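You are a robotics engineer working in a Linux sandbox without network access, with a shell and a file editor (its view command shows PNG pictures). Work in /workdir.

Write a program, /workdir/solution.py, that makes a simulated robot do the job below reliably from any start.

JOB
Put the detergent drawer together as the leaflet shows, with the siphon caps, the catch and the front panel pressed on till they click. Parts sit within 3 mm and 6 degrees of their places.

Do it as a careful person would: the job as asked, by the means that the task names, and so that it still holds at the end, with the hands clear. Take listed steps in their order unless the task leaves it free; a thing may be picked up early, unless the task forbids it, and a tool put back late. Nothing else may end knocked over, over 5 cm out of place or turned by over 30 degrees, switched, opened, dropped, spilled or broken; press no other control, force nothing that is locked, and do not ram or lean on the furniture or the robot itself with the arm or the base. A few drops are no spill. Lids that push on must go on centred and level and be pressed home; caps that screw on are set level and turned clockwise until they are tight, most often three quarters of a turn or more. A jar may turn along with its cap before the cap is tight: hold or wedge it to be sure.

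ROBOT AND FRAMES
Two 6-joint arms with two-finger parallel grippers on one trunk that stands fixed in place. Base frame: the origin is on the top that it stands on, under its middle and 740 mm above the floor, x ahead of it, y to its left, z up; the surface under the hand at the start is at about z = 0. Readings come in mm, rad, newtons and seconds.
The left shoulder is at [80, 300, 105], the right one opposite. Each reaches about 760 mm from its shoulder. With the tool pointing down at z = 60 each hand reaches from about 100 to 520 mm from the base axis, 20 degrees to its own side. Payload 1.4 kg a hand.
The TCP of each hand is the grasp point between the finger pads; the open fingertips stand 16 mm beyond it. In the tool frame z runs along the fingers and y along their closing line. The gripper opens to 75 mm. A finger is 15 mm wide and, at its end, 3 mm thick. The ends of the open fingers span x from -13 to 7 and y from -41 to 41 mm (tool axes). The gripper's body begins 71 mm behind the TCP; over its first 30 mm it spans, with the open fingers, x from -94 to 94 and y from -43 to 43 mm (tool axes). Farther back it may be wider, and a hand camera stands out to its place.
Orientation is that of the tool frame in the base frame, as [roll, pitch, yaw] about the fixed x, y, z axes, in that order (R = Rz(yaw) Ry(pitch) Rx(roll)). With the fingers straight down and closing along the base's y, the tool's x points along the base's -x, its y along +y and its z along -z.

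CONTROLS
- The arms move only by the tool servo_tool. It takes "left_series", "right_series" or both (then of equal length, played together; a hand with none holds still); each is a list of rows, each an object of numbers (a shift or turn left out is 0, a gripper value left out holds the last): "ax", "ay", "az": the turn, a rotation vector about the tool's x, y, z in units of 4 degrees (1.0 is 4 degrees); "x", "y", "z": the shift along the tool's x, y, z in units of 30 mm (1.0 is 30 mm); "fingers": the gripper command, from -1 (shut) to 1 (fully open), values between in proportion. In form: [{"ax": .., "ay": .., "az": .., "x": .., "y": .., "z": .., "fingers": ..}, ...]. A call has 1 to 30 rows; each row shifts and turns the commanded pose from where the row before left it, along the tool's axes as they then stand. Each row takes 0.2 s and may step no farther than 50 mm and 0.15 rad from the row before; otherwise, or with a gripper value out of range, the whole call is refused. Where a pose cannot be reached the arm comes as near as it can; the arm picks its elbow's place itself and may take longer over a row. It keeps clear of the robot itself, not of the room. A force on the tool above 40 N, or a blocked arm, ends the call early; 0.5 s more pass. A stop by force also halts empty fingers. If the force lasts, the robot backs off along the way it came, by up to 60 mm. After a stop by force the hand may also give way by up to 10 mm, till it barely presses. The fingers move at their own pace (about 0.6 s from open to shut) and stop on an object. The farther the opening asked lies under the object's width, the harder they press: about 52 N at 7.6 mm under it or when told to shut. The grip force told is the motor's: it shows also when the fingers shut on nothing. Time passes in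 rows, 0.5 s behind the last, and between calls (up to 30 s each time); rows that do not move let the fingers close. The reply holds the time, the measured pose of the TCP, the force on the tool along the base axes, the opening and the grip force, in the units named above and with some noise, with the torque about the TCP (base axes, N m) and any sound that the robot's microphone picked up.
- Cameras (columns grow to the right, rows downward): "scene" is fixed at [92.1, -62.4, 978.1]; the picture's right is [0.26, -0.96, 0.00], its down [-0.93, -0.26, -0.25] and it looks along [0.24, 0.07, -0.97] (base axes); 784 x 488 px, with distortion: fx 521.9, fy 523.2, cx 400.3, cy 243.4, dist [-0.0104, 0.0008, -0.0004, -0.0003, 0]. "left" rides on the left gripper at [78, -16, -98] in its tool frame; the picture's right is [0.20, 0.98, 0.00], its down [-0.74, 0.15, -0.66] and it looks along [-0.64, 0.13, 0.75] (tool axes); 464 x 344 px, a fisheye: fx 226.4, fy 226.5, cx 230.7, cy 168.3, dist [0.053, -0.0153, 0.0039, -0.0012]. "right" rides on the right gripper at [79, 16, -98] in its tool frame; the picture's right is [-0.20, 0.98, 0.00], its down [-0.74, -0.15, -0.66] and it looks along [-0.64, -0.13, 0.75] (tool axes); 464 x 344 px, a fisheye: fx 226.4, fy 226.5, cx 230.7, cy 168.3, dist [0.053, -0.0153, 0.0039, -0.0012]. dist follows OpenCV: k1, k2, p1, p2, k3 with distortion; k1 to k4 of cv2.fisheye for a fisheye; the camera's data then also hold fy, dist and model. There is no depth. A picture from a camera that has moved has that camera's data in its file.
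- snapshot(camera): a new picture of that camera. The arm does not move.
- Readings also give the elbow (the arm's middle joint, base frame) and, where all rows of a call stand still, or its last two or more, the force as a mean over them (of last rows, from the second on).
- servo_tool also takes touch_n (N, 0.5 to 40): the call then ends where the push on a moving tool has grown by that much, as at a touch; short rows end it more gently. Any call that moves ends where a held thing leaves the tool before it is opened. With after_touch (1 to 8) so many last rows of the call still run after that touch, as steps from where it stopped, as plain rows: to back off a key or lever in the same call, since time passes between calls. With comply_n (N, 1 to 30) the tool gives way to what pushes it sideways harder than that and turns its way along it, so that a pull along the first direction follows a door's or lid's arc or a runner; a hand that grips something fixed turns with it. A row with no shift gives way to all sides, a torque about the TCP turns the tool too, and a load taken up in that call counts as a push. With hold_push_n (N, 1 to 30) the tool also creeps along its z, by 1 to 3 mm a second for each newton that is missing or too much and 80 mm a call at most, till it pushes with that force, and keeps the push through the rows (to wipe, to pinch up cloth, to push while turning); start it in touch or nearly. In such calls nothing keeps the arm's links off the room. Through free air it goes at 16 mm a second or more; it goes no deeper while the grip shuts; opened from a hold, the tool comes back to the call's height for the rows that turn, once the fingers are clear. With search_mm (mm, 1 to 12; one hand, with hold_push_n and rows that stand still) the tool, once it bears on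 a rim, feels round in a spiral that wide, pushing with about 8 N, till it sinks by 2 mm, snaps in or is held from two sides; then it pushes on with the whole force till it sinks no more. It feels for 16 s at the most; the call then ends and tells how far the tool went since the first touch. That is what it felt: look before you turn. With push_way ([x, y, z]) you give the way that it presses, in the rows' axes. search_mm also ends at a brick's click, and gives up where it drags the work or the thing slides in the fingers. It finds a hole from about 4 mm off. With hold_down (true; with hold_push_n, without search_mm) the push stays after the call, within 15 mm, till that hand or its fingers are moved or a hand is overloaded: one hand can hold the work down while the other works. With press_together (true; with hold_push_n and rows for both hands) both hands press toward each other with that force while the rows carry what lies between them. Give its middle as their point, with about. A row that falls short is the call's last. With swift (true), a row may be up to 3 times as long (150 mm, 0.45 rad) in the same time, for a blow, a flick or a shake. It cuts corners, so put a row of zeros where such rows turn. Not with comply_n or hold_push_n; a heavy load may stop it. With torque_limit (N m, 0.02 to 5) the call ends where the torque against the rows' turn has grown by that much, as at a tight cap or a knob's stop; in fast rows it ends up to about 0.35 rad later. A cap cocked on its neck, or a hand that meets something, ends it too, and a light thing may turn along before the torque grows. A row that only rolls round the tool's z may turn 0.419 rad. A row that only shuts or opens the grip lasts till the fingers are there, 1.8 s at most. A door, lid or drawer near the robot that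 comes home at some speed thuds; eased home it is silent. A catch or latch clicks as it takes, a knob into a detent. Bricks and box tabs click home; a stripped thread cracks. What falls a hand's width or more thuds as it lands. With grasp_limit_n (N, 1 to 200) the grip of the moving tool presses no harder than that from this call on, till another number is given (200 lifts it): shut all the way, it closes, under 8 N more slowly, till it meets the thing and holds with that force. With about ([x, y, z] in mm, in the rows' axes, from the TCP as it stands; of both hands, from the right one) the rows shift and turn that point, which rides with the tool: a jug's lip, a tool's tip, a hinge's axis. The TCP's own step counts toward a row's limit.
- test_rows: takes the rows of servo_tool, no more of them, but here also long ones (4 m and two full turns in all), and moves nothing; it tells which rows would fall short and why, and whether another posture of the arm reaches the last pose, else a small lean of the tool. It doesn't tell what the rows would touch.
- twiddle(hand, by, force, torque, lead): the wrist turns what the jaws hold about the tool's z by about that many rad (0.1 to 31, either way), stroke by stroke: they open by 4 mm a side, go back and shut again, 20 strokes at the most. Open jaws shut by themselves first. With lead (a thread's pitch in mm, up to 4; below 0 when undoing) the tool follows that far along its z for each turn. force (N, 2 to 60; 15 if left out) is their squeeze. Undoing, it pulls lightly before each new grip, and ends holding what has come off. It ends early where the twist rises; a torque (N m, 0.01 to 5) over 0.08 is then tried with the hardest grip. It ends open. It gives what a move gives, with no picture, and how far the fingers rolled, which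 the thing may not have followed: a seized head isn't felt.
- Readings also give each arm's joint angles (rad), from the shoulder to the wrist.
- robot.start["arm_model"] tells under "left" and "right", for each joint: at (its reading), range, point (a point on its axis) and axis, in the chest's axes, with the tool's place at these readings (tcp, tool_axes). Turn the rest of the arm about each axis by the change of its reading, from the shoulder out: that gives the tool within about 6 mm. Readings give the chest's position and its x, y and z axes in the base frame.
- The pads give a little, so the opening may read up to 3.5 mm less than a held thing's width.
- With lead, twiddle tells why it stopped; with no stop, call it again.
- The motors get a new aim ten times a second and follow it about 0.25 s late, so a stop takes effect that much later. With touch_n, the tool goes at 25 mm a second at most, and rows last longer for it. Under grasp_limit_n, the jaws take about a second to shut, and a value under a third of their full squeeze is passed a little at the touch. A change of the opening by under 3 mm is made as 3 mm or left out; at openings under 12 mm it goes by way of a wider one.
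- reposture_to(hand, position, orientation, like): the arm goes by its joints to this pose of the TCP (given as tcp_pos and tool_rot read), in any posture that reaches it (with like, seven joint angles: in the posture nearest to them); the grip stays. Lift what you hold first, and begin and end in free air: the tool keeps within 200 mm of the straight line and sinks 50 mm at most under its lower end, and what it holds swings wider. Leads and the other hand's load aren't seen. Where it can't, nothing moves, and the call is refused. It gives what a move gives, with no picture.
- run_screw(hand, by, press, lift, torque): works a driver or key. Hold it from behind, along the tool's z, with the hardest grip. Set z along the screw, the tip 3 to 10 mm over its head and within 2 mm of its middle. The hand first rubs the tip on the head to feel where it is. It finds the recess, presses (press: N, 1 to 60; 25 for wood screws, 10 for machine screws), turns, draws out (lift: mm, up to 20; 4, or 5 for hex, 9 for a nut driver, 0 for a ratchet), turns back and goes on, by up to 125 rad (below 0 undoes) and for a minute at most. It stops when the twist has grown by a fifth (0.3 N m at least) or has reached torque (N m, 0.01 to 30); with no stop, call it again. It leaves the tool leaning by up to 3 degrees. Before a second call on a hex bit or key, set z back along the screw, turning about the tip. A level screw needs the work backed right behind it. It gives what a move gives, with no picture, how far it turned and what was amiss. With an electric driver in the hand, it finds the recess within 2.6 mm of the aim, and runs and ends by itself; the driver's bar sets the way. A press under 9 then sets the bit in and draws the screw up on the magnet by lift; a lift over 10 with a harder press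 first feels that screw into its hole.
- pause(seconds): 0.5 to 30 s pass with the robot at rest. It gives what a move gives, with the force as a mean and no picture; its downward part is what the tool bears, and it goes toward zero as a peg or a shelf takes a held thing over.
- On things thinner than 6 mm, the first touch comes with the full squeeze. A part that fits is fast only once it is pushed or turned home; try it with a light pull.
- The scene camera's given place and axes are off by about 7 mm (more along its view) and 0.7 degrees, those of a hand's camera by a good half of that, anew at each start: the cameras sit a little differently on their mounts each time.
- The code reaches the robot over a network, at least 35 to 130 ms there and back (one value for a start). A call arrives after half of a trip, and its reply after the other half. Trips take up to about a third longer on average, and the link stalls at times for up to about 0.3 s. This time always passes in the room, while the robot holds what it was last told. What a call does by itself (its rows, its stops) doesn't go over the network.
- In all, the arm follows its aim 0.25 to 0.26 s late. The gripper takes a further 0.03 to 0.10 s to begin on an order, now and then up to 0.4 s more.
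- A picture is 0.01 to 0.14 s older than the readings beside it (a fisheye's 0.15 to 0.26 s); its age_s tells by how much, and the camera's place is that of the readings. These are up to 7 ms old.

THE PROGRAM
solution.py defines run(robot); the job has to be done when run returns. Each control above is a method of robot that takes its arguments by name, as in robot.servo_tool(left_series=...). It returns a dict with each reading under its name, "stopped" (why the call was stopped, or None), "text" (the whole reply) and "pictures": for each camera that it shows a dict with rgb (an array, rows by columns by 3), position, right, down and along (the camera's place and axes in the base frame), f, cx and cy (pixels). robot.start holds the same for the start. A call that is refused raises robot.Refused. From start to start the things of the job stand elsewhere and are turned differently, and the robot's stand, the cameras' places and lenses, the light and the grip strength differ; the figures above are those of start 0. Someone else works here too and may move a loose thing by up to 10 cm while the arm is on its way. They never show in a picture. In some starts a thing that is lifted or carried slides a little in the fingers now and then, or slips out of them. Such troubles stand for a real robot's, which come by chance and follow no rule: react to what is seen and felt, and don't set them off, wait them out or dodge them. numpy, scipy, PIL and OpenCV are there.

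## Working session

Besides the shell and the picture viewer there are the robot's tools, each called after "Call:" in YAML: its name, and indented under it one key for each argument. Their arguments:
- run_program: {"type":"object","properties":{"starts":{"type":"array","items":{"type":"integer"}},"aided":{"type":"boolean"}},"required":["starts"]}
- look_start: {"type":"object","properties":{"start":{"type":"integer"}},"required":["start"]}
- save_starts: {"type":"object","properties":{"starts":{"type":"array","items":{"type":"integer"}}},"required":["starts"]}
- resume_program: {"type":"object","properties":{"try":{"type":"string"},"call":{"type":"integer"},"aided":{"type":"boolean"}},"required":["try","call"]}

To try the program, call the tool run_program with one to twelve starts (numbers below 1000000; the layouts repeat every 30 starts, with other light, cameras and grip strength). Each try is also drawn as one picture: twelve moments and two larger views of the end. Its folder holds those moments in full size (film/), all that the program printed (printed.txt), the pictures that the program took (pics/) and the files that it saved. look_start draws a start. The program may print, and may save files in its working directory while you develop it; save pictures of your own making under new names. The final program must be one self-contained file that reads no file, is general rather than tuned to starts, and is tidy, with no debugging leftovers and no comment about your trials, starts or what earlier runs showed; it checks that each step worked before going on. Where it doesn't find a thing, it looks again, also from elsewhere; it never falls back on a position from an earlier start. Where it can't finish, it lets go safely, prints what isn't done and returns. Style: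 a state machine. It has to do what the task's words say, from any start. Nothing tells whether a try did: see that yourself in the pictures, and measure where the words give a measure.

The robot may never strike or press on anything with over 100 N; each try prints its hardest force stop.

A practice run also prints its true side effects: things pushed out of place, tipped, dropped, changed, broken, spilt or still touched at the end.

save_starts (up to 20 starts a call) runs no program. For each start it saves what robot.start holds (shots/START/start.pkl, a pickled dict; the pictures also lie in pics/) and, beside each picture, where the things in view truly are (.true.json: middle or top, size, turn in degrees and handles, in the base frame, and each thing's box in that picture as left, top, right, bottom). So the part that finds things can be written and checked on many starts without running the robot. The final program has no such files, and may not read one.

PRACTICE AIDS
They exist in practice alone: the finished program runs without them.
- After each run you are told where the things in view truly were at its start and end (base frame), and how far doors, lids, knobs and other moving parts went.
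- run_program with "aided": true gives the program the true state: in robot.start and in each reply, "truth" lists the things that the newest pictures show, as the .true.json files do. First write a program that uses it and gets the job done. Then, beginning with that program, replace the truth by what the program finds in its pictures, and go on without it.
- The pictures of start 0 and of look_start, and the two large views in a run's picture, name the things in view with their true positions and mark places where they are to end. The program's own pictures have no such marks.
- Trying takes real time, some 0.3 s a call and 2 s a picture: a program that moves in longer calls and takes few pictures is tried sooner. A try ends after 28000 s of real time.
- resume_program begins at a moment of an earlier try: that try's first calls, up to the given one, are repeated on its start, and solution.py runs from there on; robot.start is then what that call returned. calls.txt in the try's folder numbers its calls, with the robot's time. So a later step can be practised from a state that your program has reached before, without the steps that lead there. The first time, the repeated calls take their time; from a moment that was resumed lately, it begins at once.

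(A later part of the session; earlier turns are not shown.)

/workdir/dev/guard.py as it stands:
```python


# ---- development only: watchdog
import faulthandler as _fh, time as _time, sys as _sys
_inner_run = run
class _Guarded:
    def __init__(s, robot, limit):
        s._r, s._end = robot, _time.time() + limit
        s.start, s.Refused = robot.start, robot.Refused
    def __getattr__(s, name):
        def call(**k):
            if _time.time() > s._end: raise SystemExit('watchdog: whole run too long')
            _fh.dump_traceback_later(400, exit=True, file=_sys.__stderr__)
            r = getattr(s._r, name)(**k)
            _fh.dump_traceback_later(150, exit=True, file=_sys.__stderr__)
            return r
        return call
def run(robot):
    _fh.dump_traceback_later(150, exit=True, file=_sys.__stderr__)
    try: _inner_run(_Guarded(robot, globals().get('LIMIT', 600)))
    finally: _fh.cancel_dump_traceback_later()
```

```bash
cd /workdir; ls -la . src dev; wc -l src/*.py; cat dev/build.sh
```

```text
.:
total 132
drwxr-xr-x 11 agent agent  4096 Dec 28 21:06 .
drwxr-xr-x 22 root  root   4096 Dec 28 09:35 ..
drwx------  3 agent agent  4096 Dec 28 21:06 .config
drwxr-xr-x  2 agent agent  4096 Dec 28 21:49 __pycache__
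drwxr-xr-x  3 agent agent  4096 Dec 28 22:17 dev
drwxr-xr-x  2 agent agent  4096 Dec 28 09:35 pics
drwxr-xr-x 34 agent agent  4096 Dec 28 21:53 runs
drwxr-xr-x 32 agent agent  4096 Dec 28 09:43 shots
-rw-r--r--  1 agent agent 87594 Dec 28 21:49 solution.py
drwxr-xr-x  2 agent agent  4096 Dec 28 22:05 src
drwxr-xr-x  3 agent agent  4096 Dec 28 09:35 start0
drwxr-xr-x  2 agent agent  4096 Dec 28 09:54 view

dev:
total 308
drwxr-xr-x  3 agent agent 4096 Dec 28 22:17 .
drwxr-xr-x 11 agent agent 4096 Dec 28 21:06 ..
-rw-r--r--  1 agent agent 1912 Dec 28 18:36 a1.py
-rw-r--r--  1 agent agent 1187 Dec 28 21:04 a2.py
-rw-r--r--  1 agent agent  638 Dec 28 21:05 a3.py
-rw-r--r--  1 agent agent 1358 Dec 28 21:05 a4.py
-rw-r--r--  1 agent agent 1324 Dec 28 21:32 a5.py
-rw-r--r--  1 agent agent  751 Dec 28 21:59 a6.py
-rw-r--r--  1 agent agent 1700 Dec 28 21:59 a7.py
-rwxr-xr-x  1 agent agent  217 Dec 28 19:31 build.sh
-rw-r--r--  1 agent agent 2095 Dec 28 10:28 c1.py
-rw-r--r--  1 agent agent 1234 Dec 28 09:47 cam.py
-rw-r--r--  1 agent agent 1246 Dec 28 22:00 catchcrop.py
-rw-r--r--  1 agent agent  966 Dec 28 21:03 crop.py
-rw-r--r--  1 agent agent 1107 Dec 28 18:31 dry.py
-rw-r--r--  1 agent agent  884 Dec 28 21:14 e1.py
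-rw-r--r--  1 agent agent 1747 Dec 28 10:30 f1.py
-rw-r--r--  1 agent agent 1245 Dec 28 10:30 f2.py
-rw-r--r--  1 agent agent 2800 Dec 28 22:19 fake.py
-rw-r--r--  1 agent agent 2106 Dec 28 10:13 fing.py
-rw-r--r--  1 agent agent  834 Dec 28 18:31 guard.py
-rw-r--r--  1 agent agent 1387 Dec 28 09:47 kin.py
-rw-r--r--  1 agent agent  602 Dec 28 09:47 leaf.py
-rw-r--r--  1 agent agent 1483 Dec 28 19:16 lib.py
-rw-r--r--  1 agent agent  629 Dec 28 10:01 m1.py
-rw-r--r--  1 agent agent 2056 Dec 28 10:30 models.py
-rw-r--r--  1 agent agent  798 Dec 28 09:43 mont.py
-rw-r--r--  1 agent agent  504 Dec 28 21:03 ov.py
-rw-r--r--  1 agent agent  852 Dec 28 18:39 p1.py
-rw-r--r--  1 agent agent 1273 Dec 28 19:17 p2.py
-rw-r--r--  1 agent agent  798 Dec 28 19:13 p3.py
-rw-r--r--  1 agent agent 1249 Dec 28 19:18 p4.py
-rw-r--r--  1 agent agent 1060 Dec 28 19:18 p5.py
-rw-r--r--  1 agent agent 1146 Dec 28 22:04 pn1.py
-rw-r--r--  1 agent agent 1272 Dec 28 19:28 q1.py
-rw-r--r--  1 agent agent 1060 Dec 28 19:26 q2.py
-rw-r--r--  1 agent agent  409 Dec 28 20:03 q3.py
-rw-r--r--  1 agent agent 1171 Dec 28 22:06 rb1.py
-rw-r--r--  1 agent agent 1126 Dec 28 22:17 rb2.py
-rw-r--r--  1 agent agent  652 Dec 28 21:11 replay.py
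-rw-r--r--  1 agent agent  367 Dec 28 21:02 rl.py
-rw-r--r--  1 agent agent  882 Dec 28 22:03 rw.py
-rw-r--r--  1 agent agent 2230 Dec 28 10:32 s1.py
-rw-r--r--  1 agent agent  862 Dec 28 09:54 sheet.py
drwxr-xr-x  2 agent agent 4096 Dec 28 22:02 src_v1
-rw-r--r--  1 agent agent  514 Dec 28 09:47 t1.py
-rw-r--r--  1 agent agent 2254 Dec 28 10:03 t2.pkl
-rw-r--r--  1 agent agent  637 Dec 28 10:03 t2.py
-rw-r--r--  1 agent agent 1340 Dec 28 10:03 t3.py
-rw-r--r--  1 agent agent  892 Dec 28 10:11 t4.py
-rw-r--r--  1 agent agent  898 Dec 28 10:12 t5.py
-rw-r--r--  1 agent agent 3531 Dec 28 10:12 t6.py
-rw-r--r--  1 agent agent 8545 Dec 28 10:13 t7.pkl
-rw-r--r--  1 agent agent 1531 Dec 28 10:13 t7.py
-rw-r--r--  1 agent agent  951 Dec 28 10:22 t8.py
-rwxr-xr-x  1 agent agent  273 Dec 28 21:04 tr.sh
-rw-r--r--  1 agent agent 7511 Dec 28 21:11 trace.py
-rw-r--r--  1 agent agent 7369 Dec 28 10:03 trk.py
-rw-r--r--  1 agent agent 1071 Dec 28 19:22 truthw.py
-rw-r--r--  1 agent agent  514 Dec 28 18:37 v1.py
-rw-r--r--  1 agent agent 2555 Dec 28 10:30 vis.py
-rw-r--r--  1 agent agent  724 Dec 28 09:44 x1.py
-rw-r--r--  1 agent agent 2244 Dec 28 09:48 x2.py
-rw-r--r--  1 agent agent 1129 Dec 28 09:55 x3.py
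-rw-r--r--  1 agent agent 1920 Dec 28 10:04 x4.py
-rw-r--r--  1 agent agent 1306 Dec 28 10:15 x5.py
-rw-r--r--  1 agent agent 1745 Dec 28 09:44 xlib.py
-rw-r--r--  1 agent agent 1324 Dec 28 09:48 xlib2.py
-rw-r--r--  1 agent agent  746 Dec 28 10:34 y1.py
-rw-r--r--  1 agent agent 1955 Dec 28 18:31 y2.py
-rw-r--r--  1 agent agent  974 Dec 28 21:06 y3.py
-rw-r--r--  1 agent agent 1109 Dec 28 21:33 y4.py
-rw-r--r--  1 agent agent 2060 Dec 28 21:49 y5.py

src:
total 124
drwxr-xr-x  2 agent agent  4096 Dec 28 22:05 .
drwxr-xr-x 11 agent agent  4096 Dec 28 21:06 ..
-rw-r--r--  1 agent agent  5291 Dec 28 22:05 a_geom.py
-rw-r--r--  1 agent agent  6615 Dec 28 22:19 b_arm.py
-rw-r--r--  1 agent agent  4642 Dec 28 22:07 c_parts.py
-rw-r--r--  1 agent agent 14770 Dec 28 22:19 d_vision.py
-rw-r--r--  1 agent agent  5501 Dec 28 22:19 e_motion.py
-rw-r--r--  1 agent agent 21368 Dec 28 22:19 f_belief.py
-rw-r--r--  1 agent agent 16728 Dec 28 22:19 g_plan.py
-rw-r--r--  1 agent agent 22276 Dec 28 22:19 h_job.py
  160 src/a_geom.py
  156 src/b_arm.py
   82 src/c_parts.py
  276 src/d_vision.py
  115 src/e_motion.py
  425 src/f_belief.py
  272 src/g_plan.py
  481 src/h_job.py
 1967 total
#!/bin/bash
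# build.sh [extra python lines]: development build
cd /workdir; cat src/*.py > solution.py; echo -e "\n$1\n" >> solution.py; cat dev/trace.py dev/guard.py >> solution.py; python3 -m py_compile solution.py
```

```bash
cd /workdir; cat src/a_geom.py src/b_arm.py src/c_parts.py
```

```text
import functools
import itertools
import re

import cv2
import numpy as np
from scipy.spatial import ConvexHull, cKDTree
from scipy.spatial.transform import Rotation

# ---------------------------------------------------------------- geometry

EX, EY, EZ = np.eye(3)
DEG = np.pi / 180


def unit(v):
    v = np.asarray(v, float)
    return v / (np.linalg.norm(v, axis=-1, keepdims=True) + 1e-12)


def grid(*values):
    return list(itertools.product(*values))


def turn(vector):
    """Rotation matrix of a rotation vector."""
    return cv2.Rodrigues(np.asarray(vector, float))[0]


def turn_of(matrix):
    """Rotation vector of a rotation matrix."""
    return Rotation.from_matrix(matrix).as_rotvec()


def pose(R=None, p=(0, 0, 0)):
    T = np.eye(4)
    if R is not None:
        T[:3, :3] = R
    T[:3, 3] = p
    return T


def inv(T):
    return pose(T[:3, :3].T, -T[:3, :3].T @ T[:3, 3])


def apply(T, points):
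    return np.asarray(points) @ T[:3, :3].T + T[:3, 3]


def apply_each(poses, points):
    return points @ poses[..., :3, :3].swapaxes(-1, -2) + poses[..., None, :3, 3]


def nudge(v):
    """Pose of a six-vector: shift in mm, then turn in rad."""
    return pose(turn(v[3:]), v[:3])


def offset(T):
    """Six-vector of a pose."""
    return np.r_[T[:3, 3], turn_of(T[:3, :3])]


def shifted(T, shift):
    return pose(None, shift) @ T


def skew(v):
    return np.array([[0, -v[2], v[1]], [v[2], 0, -v[0]], [-v[1], v[0], 0]])


def adjoint(T):
    """Carries six-vectors from a pose's own axes to the frame that it is given in."""
    R = T[:3, :3]
    return np.block([[R, skew(T[:3, 3]) @ R], [np.zeros((3, 3)), R]])


def spread(mm, degrees):
    """Covariance of a six-vector."""
    return np.diag(np.r_[np.ones(3) * mm, np.ones(3) * degrees * DEG] ** 2)


def about(axis, degrees):
    return turn(np.asarray(axis) * degrees * DEG)


class Solid:
    """Convex hull of points, with its face planes and its edges, which may be rounded off by a radius."""

    def __init__(self, points, rounding=0.0):
        points, self.rounding = np.asarray(points, float), rounding
        hull = ConvexHull(points)
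        self.corners = points[hull.vertices]
        self.planes = np.unique(hull.equations.round(5), axis=0)
        self.edges = []
        for i, neighbours in enumerate(hull.neighbors):
            for k, j in enumerate(neighbours):
                first, second = hull.equations[i, :3], hull.equations[j, :3]
                if i < j and first @ second < 0.9999:
                    a, b = points[np.delete(hull.simplices[i], k)]
                    self.edges.append((a, b, first, second))

    def distance(self, points):
        """Signed distance to the surface; a little too small off the corners."""
        return (points @ self.planes[:, :3].T + self.planes[:, 3]).max(-1)

    def hides(self, eye, points, margin=0.0):
        """Whether the solid, grown by the margin, lies between the eye and each point."""
        height = (self.planes[:, :3] @ eye + self.planes[:, 3] - margin)[:, None]
        rate = self.planes[:, :3] @ (points - eye).T + 1e-9
        t = -height / rate
        enter = np.where(rate < 0, t, 0).max(0)
        leave = np.where(rate >= 0, t, 1).min(0)
        return np.maximum(enter, 0) < np.minimum(leave, 1)


def box(x0, x1, y0, y1, z0, z1, rounding=0.0):
    return Solid(grid((x0, x1), (y0, y1), (z0, z1)), rounding)


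def drum(z0, r0, z1, r1, x=0.0):
    angles = np.arange(24) * np.pi / 12
    return Solid([(x + r * np.cos(a), r * np.sin(a), z) for z, r in ((z0, r0), (z1, r1)) for a in angles])


class Shape:
    """Union of solids, with sample points along its creases and rounded sides."""

    def __init__(self, solids, step=2.5):
        self.solids = solids
        self.corners = np.vstack([s.corners for s in solids])
        self.hull = Solid(self.corners)
        self.low, self.high = self.corners.min(0), self.corners.max(0)
        self.middle = (self.low + self.high) / 2
        self.radius = np.linalg.norm(self.high - self.low) / 2
        self.levers = np.sqrt(self.radius ** 2 - (self.high - self.middle) ** 2)
        rows, rounding = [], []
        for solid in solids:
            for a, b, first, second in solid.edges:
                count = max(1, round(np.linalg.norm(b - a) / step))
                rows += [(a + (b - a) * (i + 0.5) / count, (b - a) / count, first, second) for i in range(count)]
                rounding += [solid.rounding] * count
        point, along, first, second = np.array(rows).transpose(1, 0, 2)
        sharp = (first * second).sum(1) < 0.8
        apart, outward = unit(first - second), unit(first + second)
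        bare = np.all([self.distance(point + 0.1 * v) > 0.002 for v in (outward, apart, -apart)], axis=0)
        self.point, self.along, self.first, self.second, self.sharp, self.rounding = (
            a[bare] for a in (point, along, first, second, sharp, np.array(rounding)))

    def distance(self, points):
        return np.min([s.distance(points) for s in self.solids], axis=0)

    def hides(self, eye, points, margin=0.0):
        hidden = self.hull.hides(eye, points, margin)
        if hidden.any():
            hidden[hidden] = np.any([s.hides(eye, points[hidden], margin) for s in self.solids], axis=0)
        return hidden


# ---------------------------------------------------------------- the arms

HANDS = ("left", "right")
SIDE = {"left": 1, "right": -1}
LOWEST = np.array([-2.58, -1.536, 0.42, -1.536, 0.035, -2.059])
HIGHEST = np.array([3.02, 2.059, 3.054, 1.536, 3.107, 2.059])
SHOULDER, UPPER_ARM, WRIST = 20.0, 264.0, 74.0
FOREARM = np.array([-60.0, 0, 245])
TOOL = np.array([44.5, 0, 165.7])
PAD = np.array([-2.0, 0, 8])
BALL = 42.0
OPEN = 75
PARKED = np.array([0, -0.35, 1.25, 1.25, 1.57, 0])


def foot(hand):
    return np.array([60.0, 300 * SIDE[hand], 105])


def rolls(axis, angles):
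    """Rotation matrices about one coordinate axis."""
    i, j = (axis + 1) % 3, (axis + 2) % 3
    R = np.zeros(np.shape(angles) + (3, 3))
    R[..., axis, axis] = 1
    R[..., i, i] = R[..., j, j] = np.cos(angles)
    R[..., j, i] = np.sin(angles)
    R[..., i, j] = -R[..., j, i]
    return R


def chain(hand, q):
    """Tool poses for joint angles, with the places of shoulder, elbow, forearm's end and wrist."""
    s = SIDE[hand]
    R = rolls(2, -s * q[..., 0])
    places = [foot(hand) + R[..., 0] * SHOULDER]
    for j, link in ((1, UPPER_ARM * EZ), (2, FOREARM), (3, WRIST * EZ)):
        R = R @ rolls(1, q[..., j])
        places.append(places[-1] + R @ link)
    T = np.zeros(q.shape[:-1] + (4, 4))
    T[..., :3, :3] = R @ rolls(0, -s * (q[..., 4] - np.pi / 2)) @ rolls(2, -s * q[..., 5])
    T[..., :3, 3] = places[-1] + T[..., :3, :3] @ TOOL
    T[..., 3, 3] = 1
    return T, places


def forward(hand, q):
    return chain(hand, q)[0]


def inverse(hand, T):
    """Joint angles for tool poses; out of range where a pose is too far."""
    s = SIDE[hand]
    wrist = T[..., :3, 3] - T[..., :3, :3] @ TOOL - foot(hand)
    bearing = np.arctan2(wrist[..., 1], wrist[..., 0])
    M = rolls(2, -bearing) @ T[..., :3, :3]
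    pitch = np.arctan2(M[..., 0, 2], M[..., 2, 2]) % (2 * np.pi)
    out = np.hypot(wrist[..., 0], wrist[..., 1]) - SHOULDER - WRIST * np.sin(pitch)
    up = wrist[..., 2] - WRIST * np.cos(pitch)
    lower = np.linalg.norm(FOREARM)
    cosine = (out ** 2 + up ** 2 - UPPER_ARM ** 2 - lower ** 2) / (2 * UPPER_ARM * lower)
    bend = np.arccos(np.clip(cosine, -1, 1))
    shoulder = np.arctan2(out, up) - np.arctan2(lower * np.sin(bend), UPPER_ARM + lower * np.cos(bend))
    elbow = np.where(cosine < 1, bend + np.arctan2(-FOREARM[0], FOREARM[2]), -1)
    return np.stack([-s * bearing, shoulder, elbow, pitch - shoulder - elbow,
                     np.pi / 2 + s * np.arcsin(np.clip(M[..., 1, 2], -1, 1)),
                     -s * np.arctan2(M[..., 1, 0], M[..., 1, 1])], -1)


def leeway(q):
    """How far the joints are from their stops."""
    return np.minimum(q - LOWEST, HIGHEST - q).min(-1)


def jacobian(hand, q):
    """Motion of the tool, in its own axes, for each joint."""
    back = inv(forward(hand, q))
    return np.array([offset(back @ T) for T in forward(hand, q + 1e-5 * np.eye(6))]).T / 1e-5


def drawn_mount(hand):
    """The hand camera in the tool frame, as built."""
    s = SIDE[hand]
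    left, _, right = np.linalg.svd([[0.203 * s, -0.7386, -0.643], [0.9792, 0.153 * s, 0.1334 * s], [0, -0.6566, 0.7542]])
    return pose(left @ right, [78.6, -16.3 * s, -98.1])


# Corners of one finger: x, distance from its gripping face, z.
FINGER_END = np.array([(6.5, 0, 16), (-5.4, 0, 16), (6.5, 2.4, 16), (-5.4, 2.4, 16), (-19, 0, 0), (-19, 2.4, 0),
                       (6.5, 0, -11.4), (6.5, 7.2, -11.4), (-26.9, 0, -11.4), (-26.9, 3.9, -11.4)])
FINGER_MIDDLE = np.vstack([FINGER_END[-4:], [(-48, 0, -42), (-48, 8, -42), (6.5, 19, -40), (6.5, 0, -40)]])
FINGER_ROOT = np.array([(-48, 0, -42), (-48, 8, -42), (6.5, 19, -40), (6.5, 0, -40),
                        (6.5, 0, -71), (6.5, 23, -71), (-94, 0, -71), (-94, 16, -71)])


def finger_solids(corners, width):
    return [Solid((corners + EY * width / 2) * [1, side, 1]) for side in (-1, 1)]


@functools.lru_cache(None)
def gripper(width):
    body = [box(-88, 7, -45, 45, -96, -69), drum(-166, 30, -96, 30, -TOOL[0])]
    return Shape([s for part in (FINGER_END, FINGER_MIDDLE, FINGER_ROOT) for s in finger_solids(part, width)] + body, 50)


@functools.lru_cache(None)
def finger_ends(width):
    return Shape(finger_solids(FINGER_END, width) + finger_solids(FINGER_MIDDLE, width), 2)


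def along_edges(solids, step):
    return np.vstack([np.linspace(a, b, int(np.linalg.norm(b - a) / step) + 2) for s in solids for a, b, _, _ in s.edges])


def thinned(points, step):
    return points[np.unique((points / step).round(), axis=0, return_index=True)[1]]


@functools.lru_cache(None)
def tip_points(width):
    """Points on the fingers' ends, which may come close to things."""
    points = thinned(along_edges(finger_solids(FINGER_END, width) + finger_solids(FINGER_MIDDLE, width), 3), 2.5)
    return points[(points[:, 2] > -24) & (np.abs(points[:, 2] + 11.4) > 1)]


@functools.lru_cache(None)
def body_points(hand, width):
    """Points on the rest of the gripper and on its camera."""
    fingers = thinned(along_edges(finger_solids(FINGER_MIDDLE, width) + finger_solids(FINGER_ROOT, width), 12), 10)
    plate = grid((-88, -64, -40, -16, 7), (-45, -22, 0, 22, 45), (-96, -71))
    camera = drawn_mount(hand)[:3, 3] + grid((-14, 2, 18), (-16, 0, 16), (-20, 14))
    stalk = np.linspace((0, 0, -105), drawn_mount(hand)[:3, 3] - 7 * EZ, 6)
    return np.vstack([fingers[fingers[:, 2] < -28], plate, camera, stalk])


def arm_balls(hand, q):
    """Middles of balls, BALL in radius, that cover the arm from its shoulder to the gripper's body."""
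    T, (shoulder, elbow, forearm, wrist) = chain(hand, q)
    links = [(shoulder, elbow, 5), (elbow, forearm, 5), (forearm, wrist, 2), (wrist, wrist + 55 * T[..., :3, 2], 2)]
    motor = wrist + 60 * np.cross(rolls(2, -SIDE[hand] * q[..., 0])[..., 1], unit(forearm - wrist))
    return np.stack([a + (b - a) * (i + 1) / n for a, b, n in links for i in range(n)] + [motor], -2)


def from_line(points, a, b):
    """For each set of points, its least distance from the line between two others."""
    a, along = a[..., None, :], (b - a)[..., None, :]
    share = np.clip(((points - a) * along).sum(-1) / (along * along).sum(-1), 0, 1)
    return np.linalg.norm(points - a - share[..., None] * along, axis=-1).min(-1)


def own_gap(hand, q):
    """Above zero where the hand keeps the distance that the robot demands from its own upper arm and its post."""
    T, (shoulder, elbow, _, _) = chain(hand, q)
    body = apply_each(T, body_points(hand, OPEN))
    return np.minimum(from_line(body, foot(hand) * [1, 1, 0], foot(hand)) - 64, from_line(body, shoulder, elbow) - 49)


# ---------------------------------------------------------------- the parts

# Hue in degrees and strength of each colour; white things have none.
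PINK, YELLOW, GREEN, BLUE, ORANGE, BROWN = (-16, 0.27), (48.5, 0.68), (137, 0.33), (-146, 0.6), (26.5, 0.82), (33.5, 0.38)
RIM = 46.0
FLOOR = 4.0
RIB_PITCH = 6.0
UPRIGHT = np.eye(3)
HALF_TURN = (0, 180)
ANY_TURN = tuple(range(0, 360, 15))


def drawer_shape():
    walls = [(-72, 72, -120, -116.6), (-65, 65, -116.6, -100.5), (-65, -62.5, -100.5, 120), (62.5, 65, -100.5, 120),
             (-62.5, 62.5, 117.5, 120), (3.5, 10.5, -100.5, 117.5), (10.5, 62.5, -22.5, -4.3), (10.5, 62.5, 57.7, 65.9),
             (-62.5, 3.5, -52.5, -49.4), (-62.5, -55.5, -100.5, -52.5), (-3.5, 3.5, -100.5, -52.5)]
    socket = [(23.1, 25.6, 73.8, 110.5), (47.3, 49.9, 73.8, 110.5), (25.6, 47.3, 73.8, 76.4), (25.6, 47.3, 108, 110.5)]
    guides = [(x, x + 5, y, y + 2.55) for x in (-62.5, -1.5) for y in (-0.3, 7.9, 59.9, 68.2)]
    return Shape([box(*w, 0, RIM) for w in walls + socket + guides] + [box(-62.5, 62.5, -100.5, 117.5, 0, FLOOR)])


def panel_shape():
    hooks = [box(s * x0, s * x1, y0, 9.4, 0, 45.6) for s in (-1, 1) for x0, x1, y0 in ((72.8, 77.7, 0), (66.4, 72.8, 5.2))]
    return Shape([box(-85, 85, -19.6, 0, 0, 72, 2), box(-59.6, 59.6, 0, 4.8, 46.3, 51.4)] + hooks)


def cup_shape(half, stem):
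    x, y = 22.25, half - 2.75
    walls = [(-25, -x, -half, half), (x, 25, -half, half), (-x, x, -half, -y), (-x, x, y, half)]
    solids = [box(*w, 0, 55.8) for w in walls] + [box(-x, x, -y, y, 0, 2.5)]
    return Shape(solids + ([drum(2.5, 4.05, 44.4, 4.05), drum(44.4, 4.05, 46, 2.6)] if stem else []))


def leaflet_shape():
    return Shape([Solid([(x, y, z) for x in (-210, 210) for y, z in ((0, 0), (141, 265), (142, 264), (1, 0))])], 8)


class Kind:
    """A sort of thing. Its frame has its origin under its middle as it stands upright.

    rests: how it may lie on the table; turns: turns about its z that leave it the same;
    pinches: places to grip it, as closing axis, width, points for the pads' middles, and a handicap;
    enough: how much of it a picture has to show.
    """

    def __init__(self, shape, colour, rests=(UPRIGHT,), turns=(0,), pinches=(), enough=0.8):
        self.shape, self.colour, self.pinches, self.enough = shape, colour, pinches, enough
        self.lumps = [thinned(along_edges([s], 30), 4) for s in (shape.solids if colour == BLUE else [shape.hull])]
        self.turns = [pose(about(EZ, a)) for a in turns]
        self.rests = [pose(R, np.r_[-(R @ shape.middle)[:2], -(shape.corners @ R[2]).min()]) for R in rests]
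        self.surface = thinned(along_edges([shape.hull], 12), 8)


def cup_kind(half, colour, stem):
    heights = [59, 57, 55, 48, 36]
    pinches = [(0, 50, grid([0], [0, 12 - half, half - 12], heights), 0)]
    pinches += [(1, 2 * half, grid([0, -13, 13], [0], heights), 0)] * (half <= 30)
    pinches += [(0, 3, grid([-23.6, 23.6], [0], [56, 50]), 1.5), (1, 3, grid([0], [1.4 - half, half - 1.4], [56, 50]), 1)] * stem
    return Kind(cup_shape(half, stem), colour, (UPRIGHT, about(EX, 90), about(EY, 90), about(EX, 180)), HALF_TURN, pinches)


DRAWER = Kind(drawer_shape(), None)
LEAFLET = Kind(leaflet_shape(), None, enough=0.3)
STAND = Kind(Shape([box(-40, 40, 2.5, 25, 0, 21), box(-40, 40, -25, -2.5, 0, 21), box(-40, 40, -2.5, 2.5, 0, 6)]), BROWN, turns=HALF_TURN, enough=0.55)
PANEL = Kind(panel_shape(), None, (UPRIGHT, about(EX, 90)), (0,),
             [(1, 19.6, grid([0, -20, 20, -40, 40], [-9.8], [62, 64, 66]), 0),
              (0, 11.3, grid([-72, 72], [9.5, 10.5, 11.5, 12.5, 13.5], [28, 38]), 0)])
CATCH = Kind(Shape([box(-10, 10, -15, 15, 0, 27.2)], 1.5), ORANGE, (UPRIGHT, about(EY, 90), about(EX, 90), about(EX, 180)),
             HALF_TURN, [(0, 20, grid([0], [0, -5, 5], [31, 29, 27, 22, 14, 5]), 0),
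                         (1, 30, grid([0, -4, 4, -8, 8], [0], [31, 29, 27, 24, 20, 14, 5]), 0)])
GATE = Kind(Shape([box(-32, 32, -1.8, 1.8, 0, 49.6), box(-17.7, 17.7, -5.6, 5.6, 47.5, 61.8)], 2), BLUE,
            (about(EX, 85.3),), HALF_TURN, [(1, 12, grid([0], [0], [58, 60, 62]), 0), (0, 36, grid([0], [0, -4, -8, 4, 8], [58, 61]), 0)])
BASKET = cup_kind(23, GREEN, False)
BLEACH = cup_kind(30, YELLOW, True)
SOFTENER = cup_kind(38, PINK, True)
CAP = Kind(Shape([drum(0, 11.3, 13.5, 8.9), drum(13.5, 8.9, 49, 8.9), drum(49, 14.7, 51.9, 14.7), drum(51.9, 7.7, 67, 7.7)], 2),
           BLUE, (UPRIGHT, about(EX, 85.8)), ANY_TURN, [(0, 16, grid([0], [0, -3, 3], [62, 64, 66]), 0), (0, 18, grid([0], [0, -3, 3], [26, 36]), 0)])

# Where the gate stands in its stand.
SLOT = pose(None, (0, 0, 6))
```

```bash
cd /workdir; cat src/d_vision.py src/e_motion.py
```

```text
# ---------------------------------------------------------------- pictures

DARK = "dark"
BLOOM = 0.26  # pixels by which a lit face seems to overhang its edge


def blur(image, sigma):
    return cv2.GaussianBlur(image, (0, 0), sigma)


def sample(image, uv, how=cv2.INTER_LINEAR):
    """Values of an image at pixel places; zero outside."""
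    flat = uv.astype(np.float32).reshape(uv.shape[0], -1, 2)
    if flat.size == 0:
        return np.zeros(uv.shape[:-1] + image.shape[2:])
    return cv2.remap(image, flat, None, how).reshape(uv.shape[:-1] + image.shape[2:])


class View:
    """A picture with its lens, split into brightness and colour."""

    def __init__(self, picture):
        self.rgb = picture["rgb"]
        self.focal = np.array([picture["f"], picture["fy"]])
        self.centre = np.array([picture["cx"], picture["cy"]])
        self.dist = picture["dist"]
        self.fisheye = picture["model"] == "fisheye"
        left, _, right = np.linalg.svd(np.array([picture["right"], picture["down"], picture["along"]]).T)
        self.told = pose(left @ right, picture["position"])
        image = blur(self.rgb.astype(np.float32), 0.6)
        self.light = image.mean(-1)
        shares = image / np.maximum(self.light, 1)[..., None]
        plain = (self.light > 60) & (self.light < 220) & (np.ptp(shares, axis=-1) < 0.4)
        self.level = np.median(self.light[plain])
        red, green, blue = (image / np.median(shares[plain], axis=0)).transpose(2, 0, 1)
        self.chroma = blur(np.dstack([red - (green + blue) / 2, (green - blue) * 0.866]), 0.5)
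        self.strength = np.linalg.norm(self.chroma, axis=-1) / (self.light + 12)
        self.hue = np.arctan2(self.chroma[..., 1], self.chroma[..., 0]) / DEG
        self.usable = np.zeros(self.light.shape, np.uint8)
        self.usable[3:-3, 3:-3] = 1
        if self.fisheye:
            rows, columns = np.indices(self.light.shape)
            self.usable[np.hypot(columns - self.centre[0], rows - self.centre[1]) > 261] = 0
        self.slopes = {}

    def lens(self, slant):
        """Distance from the picture's middle, in focal lengths, of rays at these angles."""
        d = self.dist
        if self.fisheye:
            t = np.minimum(slant * slant, 2.2)
            return slant * (1 + t * (d[0] + t * (d[1] + t * (d[2] + t * d[3]))))
        radius = np.tan(np.minimum(slant, 1.2))
        t = np.minimum(radius * radius, 2)
        return radius * (1 + t * (d[0] + t * d[1]))

    def project(self, points):
        across = np.hypot(points[..., 0], points[..., 1]) + 1e-9
        scale = self.lens(np.arctan2(across, points[..., 2])) / across
        return points[..., :2] * scale[..., None] * self.focal + self.centre

    def rays(self, uv):
        flat = (uv - self.centre) / self.focal
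        radius = np.linalg.norm(flat, axis=-1, keepdims=True) + 1e-9
        slants = np.linspace(0, 1.2, 400)
        slant = np.interp(radius, self.lens(slants), slants)
        return np.concatenate([flat / radius * np.sin(slant), np.cos(slant)], axis=-1)

    def shows(self, uv):
        return sample(self.usable, uv[:, None], cv2.INTER_NEAREST)[:, 0] > 0

    def share(self, colour):
        """For each pixel, from 0 to 1, how surely it has this colour."""
        if colour is None:
            cream = blur((self.chroma.sum(-1) * 0.7 / (self.light + 12)).astype(np.float32), 1) / 0.08
            white = cream + np.log((self.light + 10) / self.level)
            plain = cv2.erode((self.strength < 0.24).astype(np.uint8), np.ones((3, 3), np.uint8))
            white -= np.percentile(white[self.usable > 0], 35)
            return (np.clip(white * 4 - 0.6, 0, 1) * plain).astype(np.float32)
        hue, strength = colour
        off = np.abs((self.hue - hue + 180) % 360 - 180)
        width = 11 if 15 < hue < 60 else 24
        return (np.clip(self.strength / strength * 3.5 - 1.2, 0, 1) * np.clip((width - off) / 4, 0, 1)).astype(np.float32)

    def signals(self, colour):
        """Two images to find edges in: brightness, and what sets this colour off from the rest."""
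        if colour in (None, DARK):
            return np.dstack([self.light, -self.light])
        way = np.array([np.cos(colour[0] * DEG), np.sin(colour[0] * DEG)], np.float32)
        return np.dstack([self.light, self.chroma @ way / colour[1] * 0.6]).astype(np.float32)

    def slope(self, colour, sigma):
        """Gradients of both signals after blurring, against the brightness around."""
        if (colour, sigma) not in self.slopes:
            image = blur(self.signals(colour), sigma)
            gradient = np.stack([cv2.Sobel(image, -1, 1, 0), cv2.Sobel(image, -1, 0, 1)], -1) * sigma / 8
            self.slopes[colour, sigma] = (gradient / (image[..., :1, None] + 20)).reshape(*self.light.shape, 4)
        return self.slopes[colour, sigma]


class Outline:
    """The edges of a shape that a camera sees, each with the side that should be the brighter one."""

    def __init__(self, view, shape, colour, T, up, screens=()):
        self.view, self.colour = view, colour
        eye = inv(T)[:3, 3]
        ray = unit(eye - shape.point)
        facing_first, facing_second = (shape.first * ray).sum(1) > 0, (shape.second * ray).sum(1) > 0
        crease = facing_first & facing_second
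        i = np.flatnonzero((facing_first != facing_second) | (crease & shape.sharp))
        i = i[~shape.hides(eye, shape.point[i] + 0.3 * unit(shape.first[i] + shape.second[i]) + 0.3 * ray[i])]
        self.whole = len(i)
        i = i[view.shows(view.project(apply(T, shape.point[i])))]
        for screen, place, margin in screens:
            local = inv(place)
            i = i[~screen.hides(local[:3, 3], apply(local @ T, shape.point[i]), margin)]
        point, first, second, crease = shape.point[i], shape.first[i], shape.second[i], crease[i]
        grazing = unit(np.cross(shape.along[i], ray[i]))
        outward = np.where(crease[:, None], unit(first + second), grazing * np.sign((grazing * (first + second)).sum(1))[:, None])
        point = point + shape.rounding[i, None] * (outward - first - second)
        soft = crease & (shape.rounding[i] > 1)
        uv = view.project(apply(T, point))
        along = view.project(apply(T, point + shape.along[i])) - uv
        lit_first = np.where(crease, first @ up > second @ up, facing_first[i])[:, None]
        lit, other = np.where(lit_first, first, second), np.where(lit_first, second, first)
        inward = unit(lit * (lit * other).sum(1)[:, None] - other)
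        normal = unit(along)[:, ::-1] * [-1, 1]
        normal *= np.sign(((view.project(apply(T, point + 0.5 * inward)) - uv) * normal).sum(1))[:, None]
        beside = apply(inv(T), view.rays(uv - 1.5 * normal) * 3000)
        rim = ~crease & ~shape.hides(eye, beside)
        top = (lit @ up > 0.7) & ~(crease & (other @ up > 0.7))
        length = np.linalg.norm(along, axis=1)
        keep = length > 0.25 * np.linalg.norm(shape.along[i], axis=1) * view.focal[0] / np.linalg.norm(eye - point, axis=1)
        keep &= rim | (colour != DARK)
        self.channel = (rim & (colour is not None)).astype(int)[keep]
        self.signed = (top | (rim & (colour is not None)))[keep]
        self.point, self.uv, self.normal, self.rim = point[keep], uv[keep], normal[keep], rim[keep]
        self.weight = np.minimum(length[keep] / 3, 1) * np.where(self.signed, 1, 0.4) * np.where(soft[keep], 0.25, 1)
        self.length = length[keep][self.signed].sum()

    def steps(self, reach):
        """Places and clearness of the steps in the picture across each edge."""
        across = np.arange(-reach - 1, reach + 1.01, 0.5)
        along = self.normal[:, ::-1] * [-1, 1]
        places = (self.uv[:, None, None] + across[:, None, None] * self.normal[:, None, None]
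                  + np.array([-1.2, 0, 1.2])[:, None] * along[:, None, None])
        profile = sample(self.view.signals(self.colour), places).mean(2)
        profile = profile[np.arange(len(profile)), :, self.channel] * 120 / self.view.level
        rise = profile[:, 2:] - profile[:, :-2]
        rise = np.where(self.signed[:, None], rise, np.abs(rise))
        before, here, after = rise[:, :-2], rise[:, 1:-1], rise[:, 2:]
        peak = (here >= before) & (here > after) & (here > 2)
        place = across[2:-2] + 0.25 * (before - after) / np.minimum(before - 2 * here + after, -1e-6)
        return np.where(peak, place, 99) + BLOOM * (self.signed & (self.channel == 0))[:, None], np.minimum(here / 10, 1) * peak

    def slopes(self, T):
        """Pixel places of the edges, and how they move across themselves as the shape is nudged."""
        points = apply(T, self.point)
        uv = self.view.project(points)
        shift = np.stack([((self.view.project(points + 0.1 * T[:3, k]) - uv) * self.normal).sum(1) * 10
                          for k in range(3)], 1)
        return uv, np.c_[shift, np.cross(self.point, shift)]


def search(outline, T, cov, pixels):
    """Random search for the pose whose edges lie best on the picture's, within the covariance."""
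    rng = np.random.default_rng(0)
    i = np.flatnonzero(outline.signed)
    i = i[::max(1, len(i) // 150)]
    point = outline.point[i]
    way = np.zeros((len(i), 2, 2))
    way[np.arange(len(i)), outline.channel[i]] = outline.normal[i]
    root = np.linalg.cholesky(cov + 1e-12 * np.eye(6))
    tries = rng.normal(size=(int(np.clip(pixels ** 2 * 12, 200, 3000)), 6)) * 1.2
    tries[0], scale = 0, 1.0
    while True:
        sigma = 3.0 if scale * pixels > 6 else 2.0 if scale * pixels > 2.5 else 1.2
        moves = tries @ root.T
        moved = point @ Rotation.from_rotvec(moves[:, 3:]).as_matrix().transpose(0, 2, 1) + moves[:, None, :3]
        slope = sample(outline.view.slope(outline.colour, sigma), outline.view.project(apply(T, moved)))
        score = np.tanh((slope * way.reshape(-1, 4)).sum(-1) / 0.06).mean(1) - 0.002 * (tries ** 2).sum(1)
        best = tries[np.argsort(-score)[:24]]
        scale *= 0.6
        if scale * pixels < 0.6:
            return T @ nudge(root @ best[0])
        jolts = rng.normal(size=(240, 6)) * scale * rng.uniform(0.2, 1, (240, 1))
        tries = np.vstack([best, best[rng.integers(len(best), size=240)] + jolts])


class Sighting:
    """A shape's pose in a camera's frame, fitted to the picture from a guess with a covariance."""

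    def __init__(self, view, shape, colour, guess, cov, up, screens=()):
        self.pose, self.score, self.length, self.seen = guess, 0.0, 0.0, 0.0
        outline = Outline(view, shape, colour, guess, up, screens)
        if outline.length < 15:
            return
        slopes = outline.slopes(guess)[1]
        pixels = np.sqrt(((slopes @ cov) * slopes).sum(1).mean())
        T = search(outline, guess, cov, pixels) if pixels > 1.2 else guess
        prior = np.linalg.inv(cov + spread(0.01, 0.01))
        for reach in (3.5, 2.5, 2.0):
            outline = Outline(view, shape, colour, T, up, screens)
            if outline.length < 15:
                return
            places, clear = outline.steps(reach)
            rows = np.arange(len(places))
            for sigma in reach * np.array([0.6, 0.4, 0.3, 0.3]):
                uv, slopes = outline.slopes(T)
                gaps = places - ((uv - outline.uv) * outline.normal).sum(1)[:, None]
                likeness = clear * np.exp(-0.5 * (gaps / sigma) ** 2)
                pick = likeness.argmax(1)
                gap, match = gaps[rows, pick], likeness[rows, pick]
                weighted = slopes.T * match * outline.weight / sigma ** 2
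                self.information = weighted @ slopes
                move = np.linalg.solve(self.information + prior, weighted @ gap - prior @ offset(inv(guess) @ T))
                self.pull = weighted @ gap - self.information @ move
                T = T @ nudge(move)
        self.pose, self.outline, self.gap, self.match, self.slopes = T, outline, gap, match, slopes
        self.length, self.seen = outline.length, len(outline.point) / outline.whole
        self.score = np.average(match[outline.signed], weights=outline.weight[outline.signed])


def silhouette(view, kind, T):
    """The pixels that a thing covers, as a mask and the place of the mask's corner."""
    outlines = [view.project(apply(T, points)) for points in kind.lumps]
    corner = np.floor(np.vstack(outlines).min(0)).astype(int) - 8
    size = np.ceil(np.vstack(outlines).max(0)).astype(int) + 8 - corner
    mask = np.zeros(size[::-1], np.uint8)
    for outline in outlines:
        cv2.fillConvexPoly(mask, cv2.convexHull(((outline - corner) * 16).astype(np.int32)), 1, shift=4)
    return mask, corner


def window(image, corner, shape):
    """Part of an image; zero outside."""
    shift = np.float32([[1, 0, -corner[0]], [0, 1, -corner[1]]])
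    return cv2.warpAffine(image, shift, (int(shape[1]), int(shape[0])), flags=cv2.INTER_NEAREST)


def contrast(view, kind, T, share, free, reach):
    """How much better a thing's silhouette has its colour than the ring round it, at the best shift in pixels."""
    mask, corner = silhouette(view, kind, T)
    ring = cv2.dilate(mask, np.ones((9, 9), np.uint8)) - cv2.dilate(mask, np.ones((3, 3), np.uint8))
    shape = np.add(mask.shape, 2 * reach)
    share, free = window(share, corner - reach, shape), window(free, corner - reach, shape)
    means = []
    for part in (mask.astype(np.float32), ring.astype(np.float32)):
        count = cv2.matchTemplate(free, part, cv2.TM_CCORR)
        means.append((cv2.matchTemplate(share * free, part, cv2.TM_CCORR) / (count + 5), count / (part.sum() + 1)))
    (inside, shown), (outside, _) = means
    score = (inside - outside) * np.minimum(shown / kind.enough, 1)
    best = np.unravel_index(score.argmax(), score.shape)
    return score[best], np.array(best[::-1]) - reach


def ribbing(view, T):
    """How clearly the catch's ribs show if it has this pose, as lines on its top or as teeth on its outline.

    Above 1 is clear; zero if they can't be told from there.
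    """
    ray = unit(inv(T)[:3, 3] - [0, 0, 27])
    if abs(ray[0]) > 0.85:
        lines, channel, clear = grid([9 * np.sign(ray[0])], np.linspace(25.5, 30, 10)), 1, 0.015
    elif ray[2] > 0.4:
        lines, channel, clear = grid(np.linspace(-7, 7, 20), [27.6]), 0, 0.01
    else:
        return 0
    y = np.linspace(-12, 12, 49)
    values = sample(view.signals(ORANGE), view.project(apply(T, [[(x, along, z) for along in y] for x, z in lines])))
    taper = np.cos(y / 13 * np.pi / 2)
    trends = np.linalg.qr(taper[:, None] * np.vander(y, 4))[0]
    beat = taper * np.exp(2j * np.pi * y / RIB_PITCH)
    beat = taper * (beat - trends @ (trends.T @ beat)) * 2 / (taper @ taper)
    return abs(values[..., channel].mean(0) @ beat) / (values[..., 0].mean() + 1) / clear


# ---------------------------------------------------------------- moving an arm

SAG = np.array([-1.5, -2.5, 10, -2.5, -1.5, -1.5]) / 1000  # rad by which the joints rest off their aim
PLAY = np.array([7.5, 25.5, 19.5, 12.5, 12.5, 12.5]) / 1000  # rad that friction keeps them short of it
RUN_UP = np.array([14, 16, 16, 14, 10, 12]) / 1000  # rad that take up the gears' slack
STIFFNESS = np.array([80, 80, 80, 10, 10, 10]) * 1000.0  # N mm per rad


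class Halted(Exception):
    """An arm's move ended early, or has no way."""

    def __init__(self, arm, reason):
        super().__init__("%s arm: %s" % (arm.hand, reason))
        self.arm = arm


def row_between(a, b):
    step = offset(inv(a) @ b) / np.r_[[30] * 3, [4 * DEG] * 3]
    return dict(zip(("x", "y", "z", "ax", "ay", "az"), step.tolist()))


def grip_row(width):
    return {"fingers": float(np.clip(width / 37.6 - 1, -1, 1))}


class Drive:
    """Moves an arm along joint paths, leading each joint by the play that its friction gives it."""

    def __init__(self, robot, hand):
        self.robot, self.hand = robot, hand
        self.clicked = False
        self.take(robot.start)
        self.aim, self.aim_known = self.q.copy(), True
        self.lead, self.way, self.gain = -SAG, np.zeros(6), 1

    def take(self, reply):
        self.reply = reply
        R = Rotation.from_euler("xyz", reply[self.hand + "_tool_rot"]).as_matrix()
        self.q = inverse(self.hand, pose(R, reply[self.hand + "_tcp_pos"]))
        self.width = reply[self.hand + "_gripper_width"]
        self.clicked |= bool(re.search("^heard:.*(snap|click)", reply["text"], re.MULTILINE))

    def send(self, rows):
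        for i in range(0, len(rows), 30):
            self.take(self.robot.servo_tool(**{self.hand + "_series": rows[i:i + 30]}))
            if self.reply["stopped"] or re.search("out of reach|would meet", self.reply["text"]):
                self.aim, self.aim_known, self.way = self.q - SAG, False, np.zeros(6)
                raise Halted(self, self.reply["stopped"] or "it fell short")

    def play(self, aims, width=None):
        """Takes the aim through these joint angles, each in a row of its own or in several."""
        rows = []
        for aim in np.clip(aims, LOWEST + 0.01, HIGHEST - 0.01):
            count, excess = 0, 2
            while excess > 1:
                count = max(count + 1, int(count * excess))
                poses = forward(self.hand, np.linspace(self.aim, aim, count + 1))
                steps = np.array([offset(inv(a) @ b) for a, b in zip(poses, poses[1:])])
                excess = max(np.linalg.norm(steps[:, :3], axis=1).max() / 45, np.linalg.norm(steps[:, 3:], axis=1).max() / 0.145)
            rows += [row_between(a, b) for a, b in zip(poses, poses[1:])]
            self.aim = aim
        if width is not None:
            rows[0].update(grip_row(width))
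        self.send(rows + [{}])

    def reset_aim(self):
        """In free air, makes the aim a known one again."""
        T = forward(self.hand, self.q - SAG)
        self.take(self.robot.reposture_to(hand=self.hand, position=T[:3, 3].tolist(), like=self.reply[self.hand + "_joint angles"],
                                          orientation=Rotation.from_matrix(T[:3, :3]).as_euler("xyz").tolist()))
        self.aim, self.aim_known, self.lead = inverse(self.hand, T), True, -SAG

    def follow(self, path, width=None):
        """Goes briskly through joint angles, taking up most of the play where a joint turns back."""
        aims, before = [], self.q
        for q in path:
            if np.abs(q - before).max() < 1e-9 and aims:
                continue
            way = np.where(np.abs(q - before) > 0.001, np.sign(q - before), self.way)
            if not aims and np.abs(q - before).max() < 0.05:
                aims.append(before + self.lead + way * PLAY * 0.8)
            self.lead = (self.lead + SAG) * np.exp(-np.linalg.norm(q - before) / 0.6) - SAG
            aims.append(q + self.lead + way * PLAY * 0.8)
            self.way, before = way, q
        self.gain = 0.8
        self.play(aims, width)

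    def approach(self, q, run_up):
        """Eases up to these angles over a run-up for each joint, and learns by how much the aim has to lead."""
        way = np.sign(run_up)
        self.play([q - run_up + self.lead - way * PLAY] * 2
                  + [q - share * run_up + self.lead + way * PLAY for share in (1, 0.6, 0.3, 0.1, 0)])
        self.lead = np.clip(self.lead + self.gain * (q - self.q), -SAG - 0.025, -SAG + 0.025)
        self.way, self.gain = way, max(self.gain / (1 + self.gain), 0.35)

    def glide(self, path):
        """Goes on slowly through joint angles, each joint one way, turning back only those that have far to go."""
        way = np.where(np.abs(path[-1] - self.q) > 0.005, np.sign(path[-1] - self.q), self.way)
        turning = [self.q + self.lead + way * PLAY * 0.8] * bool((way != self.way).any())
        self.way = way
        self.play(turning + list(path + self.lead + way * PLAY))

    def relax(self):
        """Stops pushing on anything."""
        self.way = np.zeros(6)
        self.play([(self.aim + self.q - SAG) / 2, self.q - SAG])

    def bending(self, point, force):
        """How far the aim has to lie ahead for this force, in the tool's axes, at this point of the tool."""
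        return jacobian(self.hand, self.q).T @ np.r_[force, np.cross(point, force)] / STIFFNESS

    def fingers(self, width):
        self.send([grip_row(width), {}])
```

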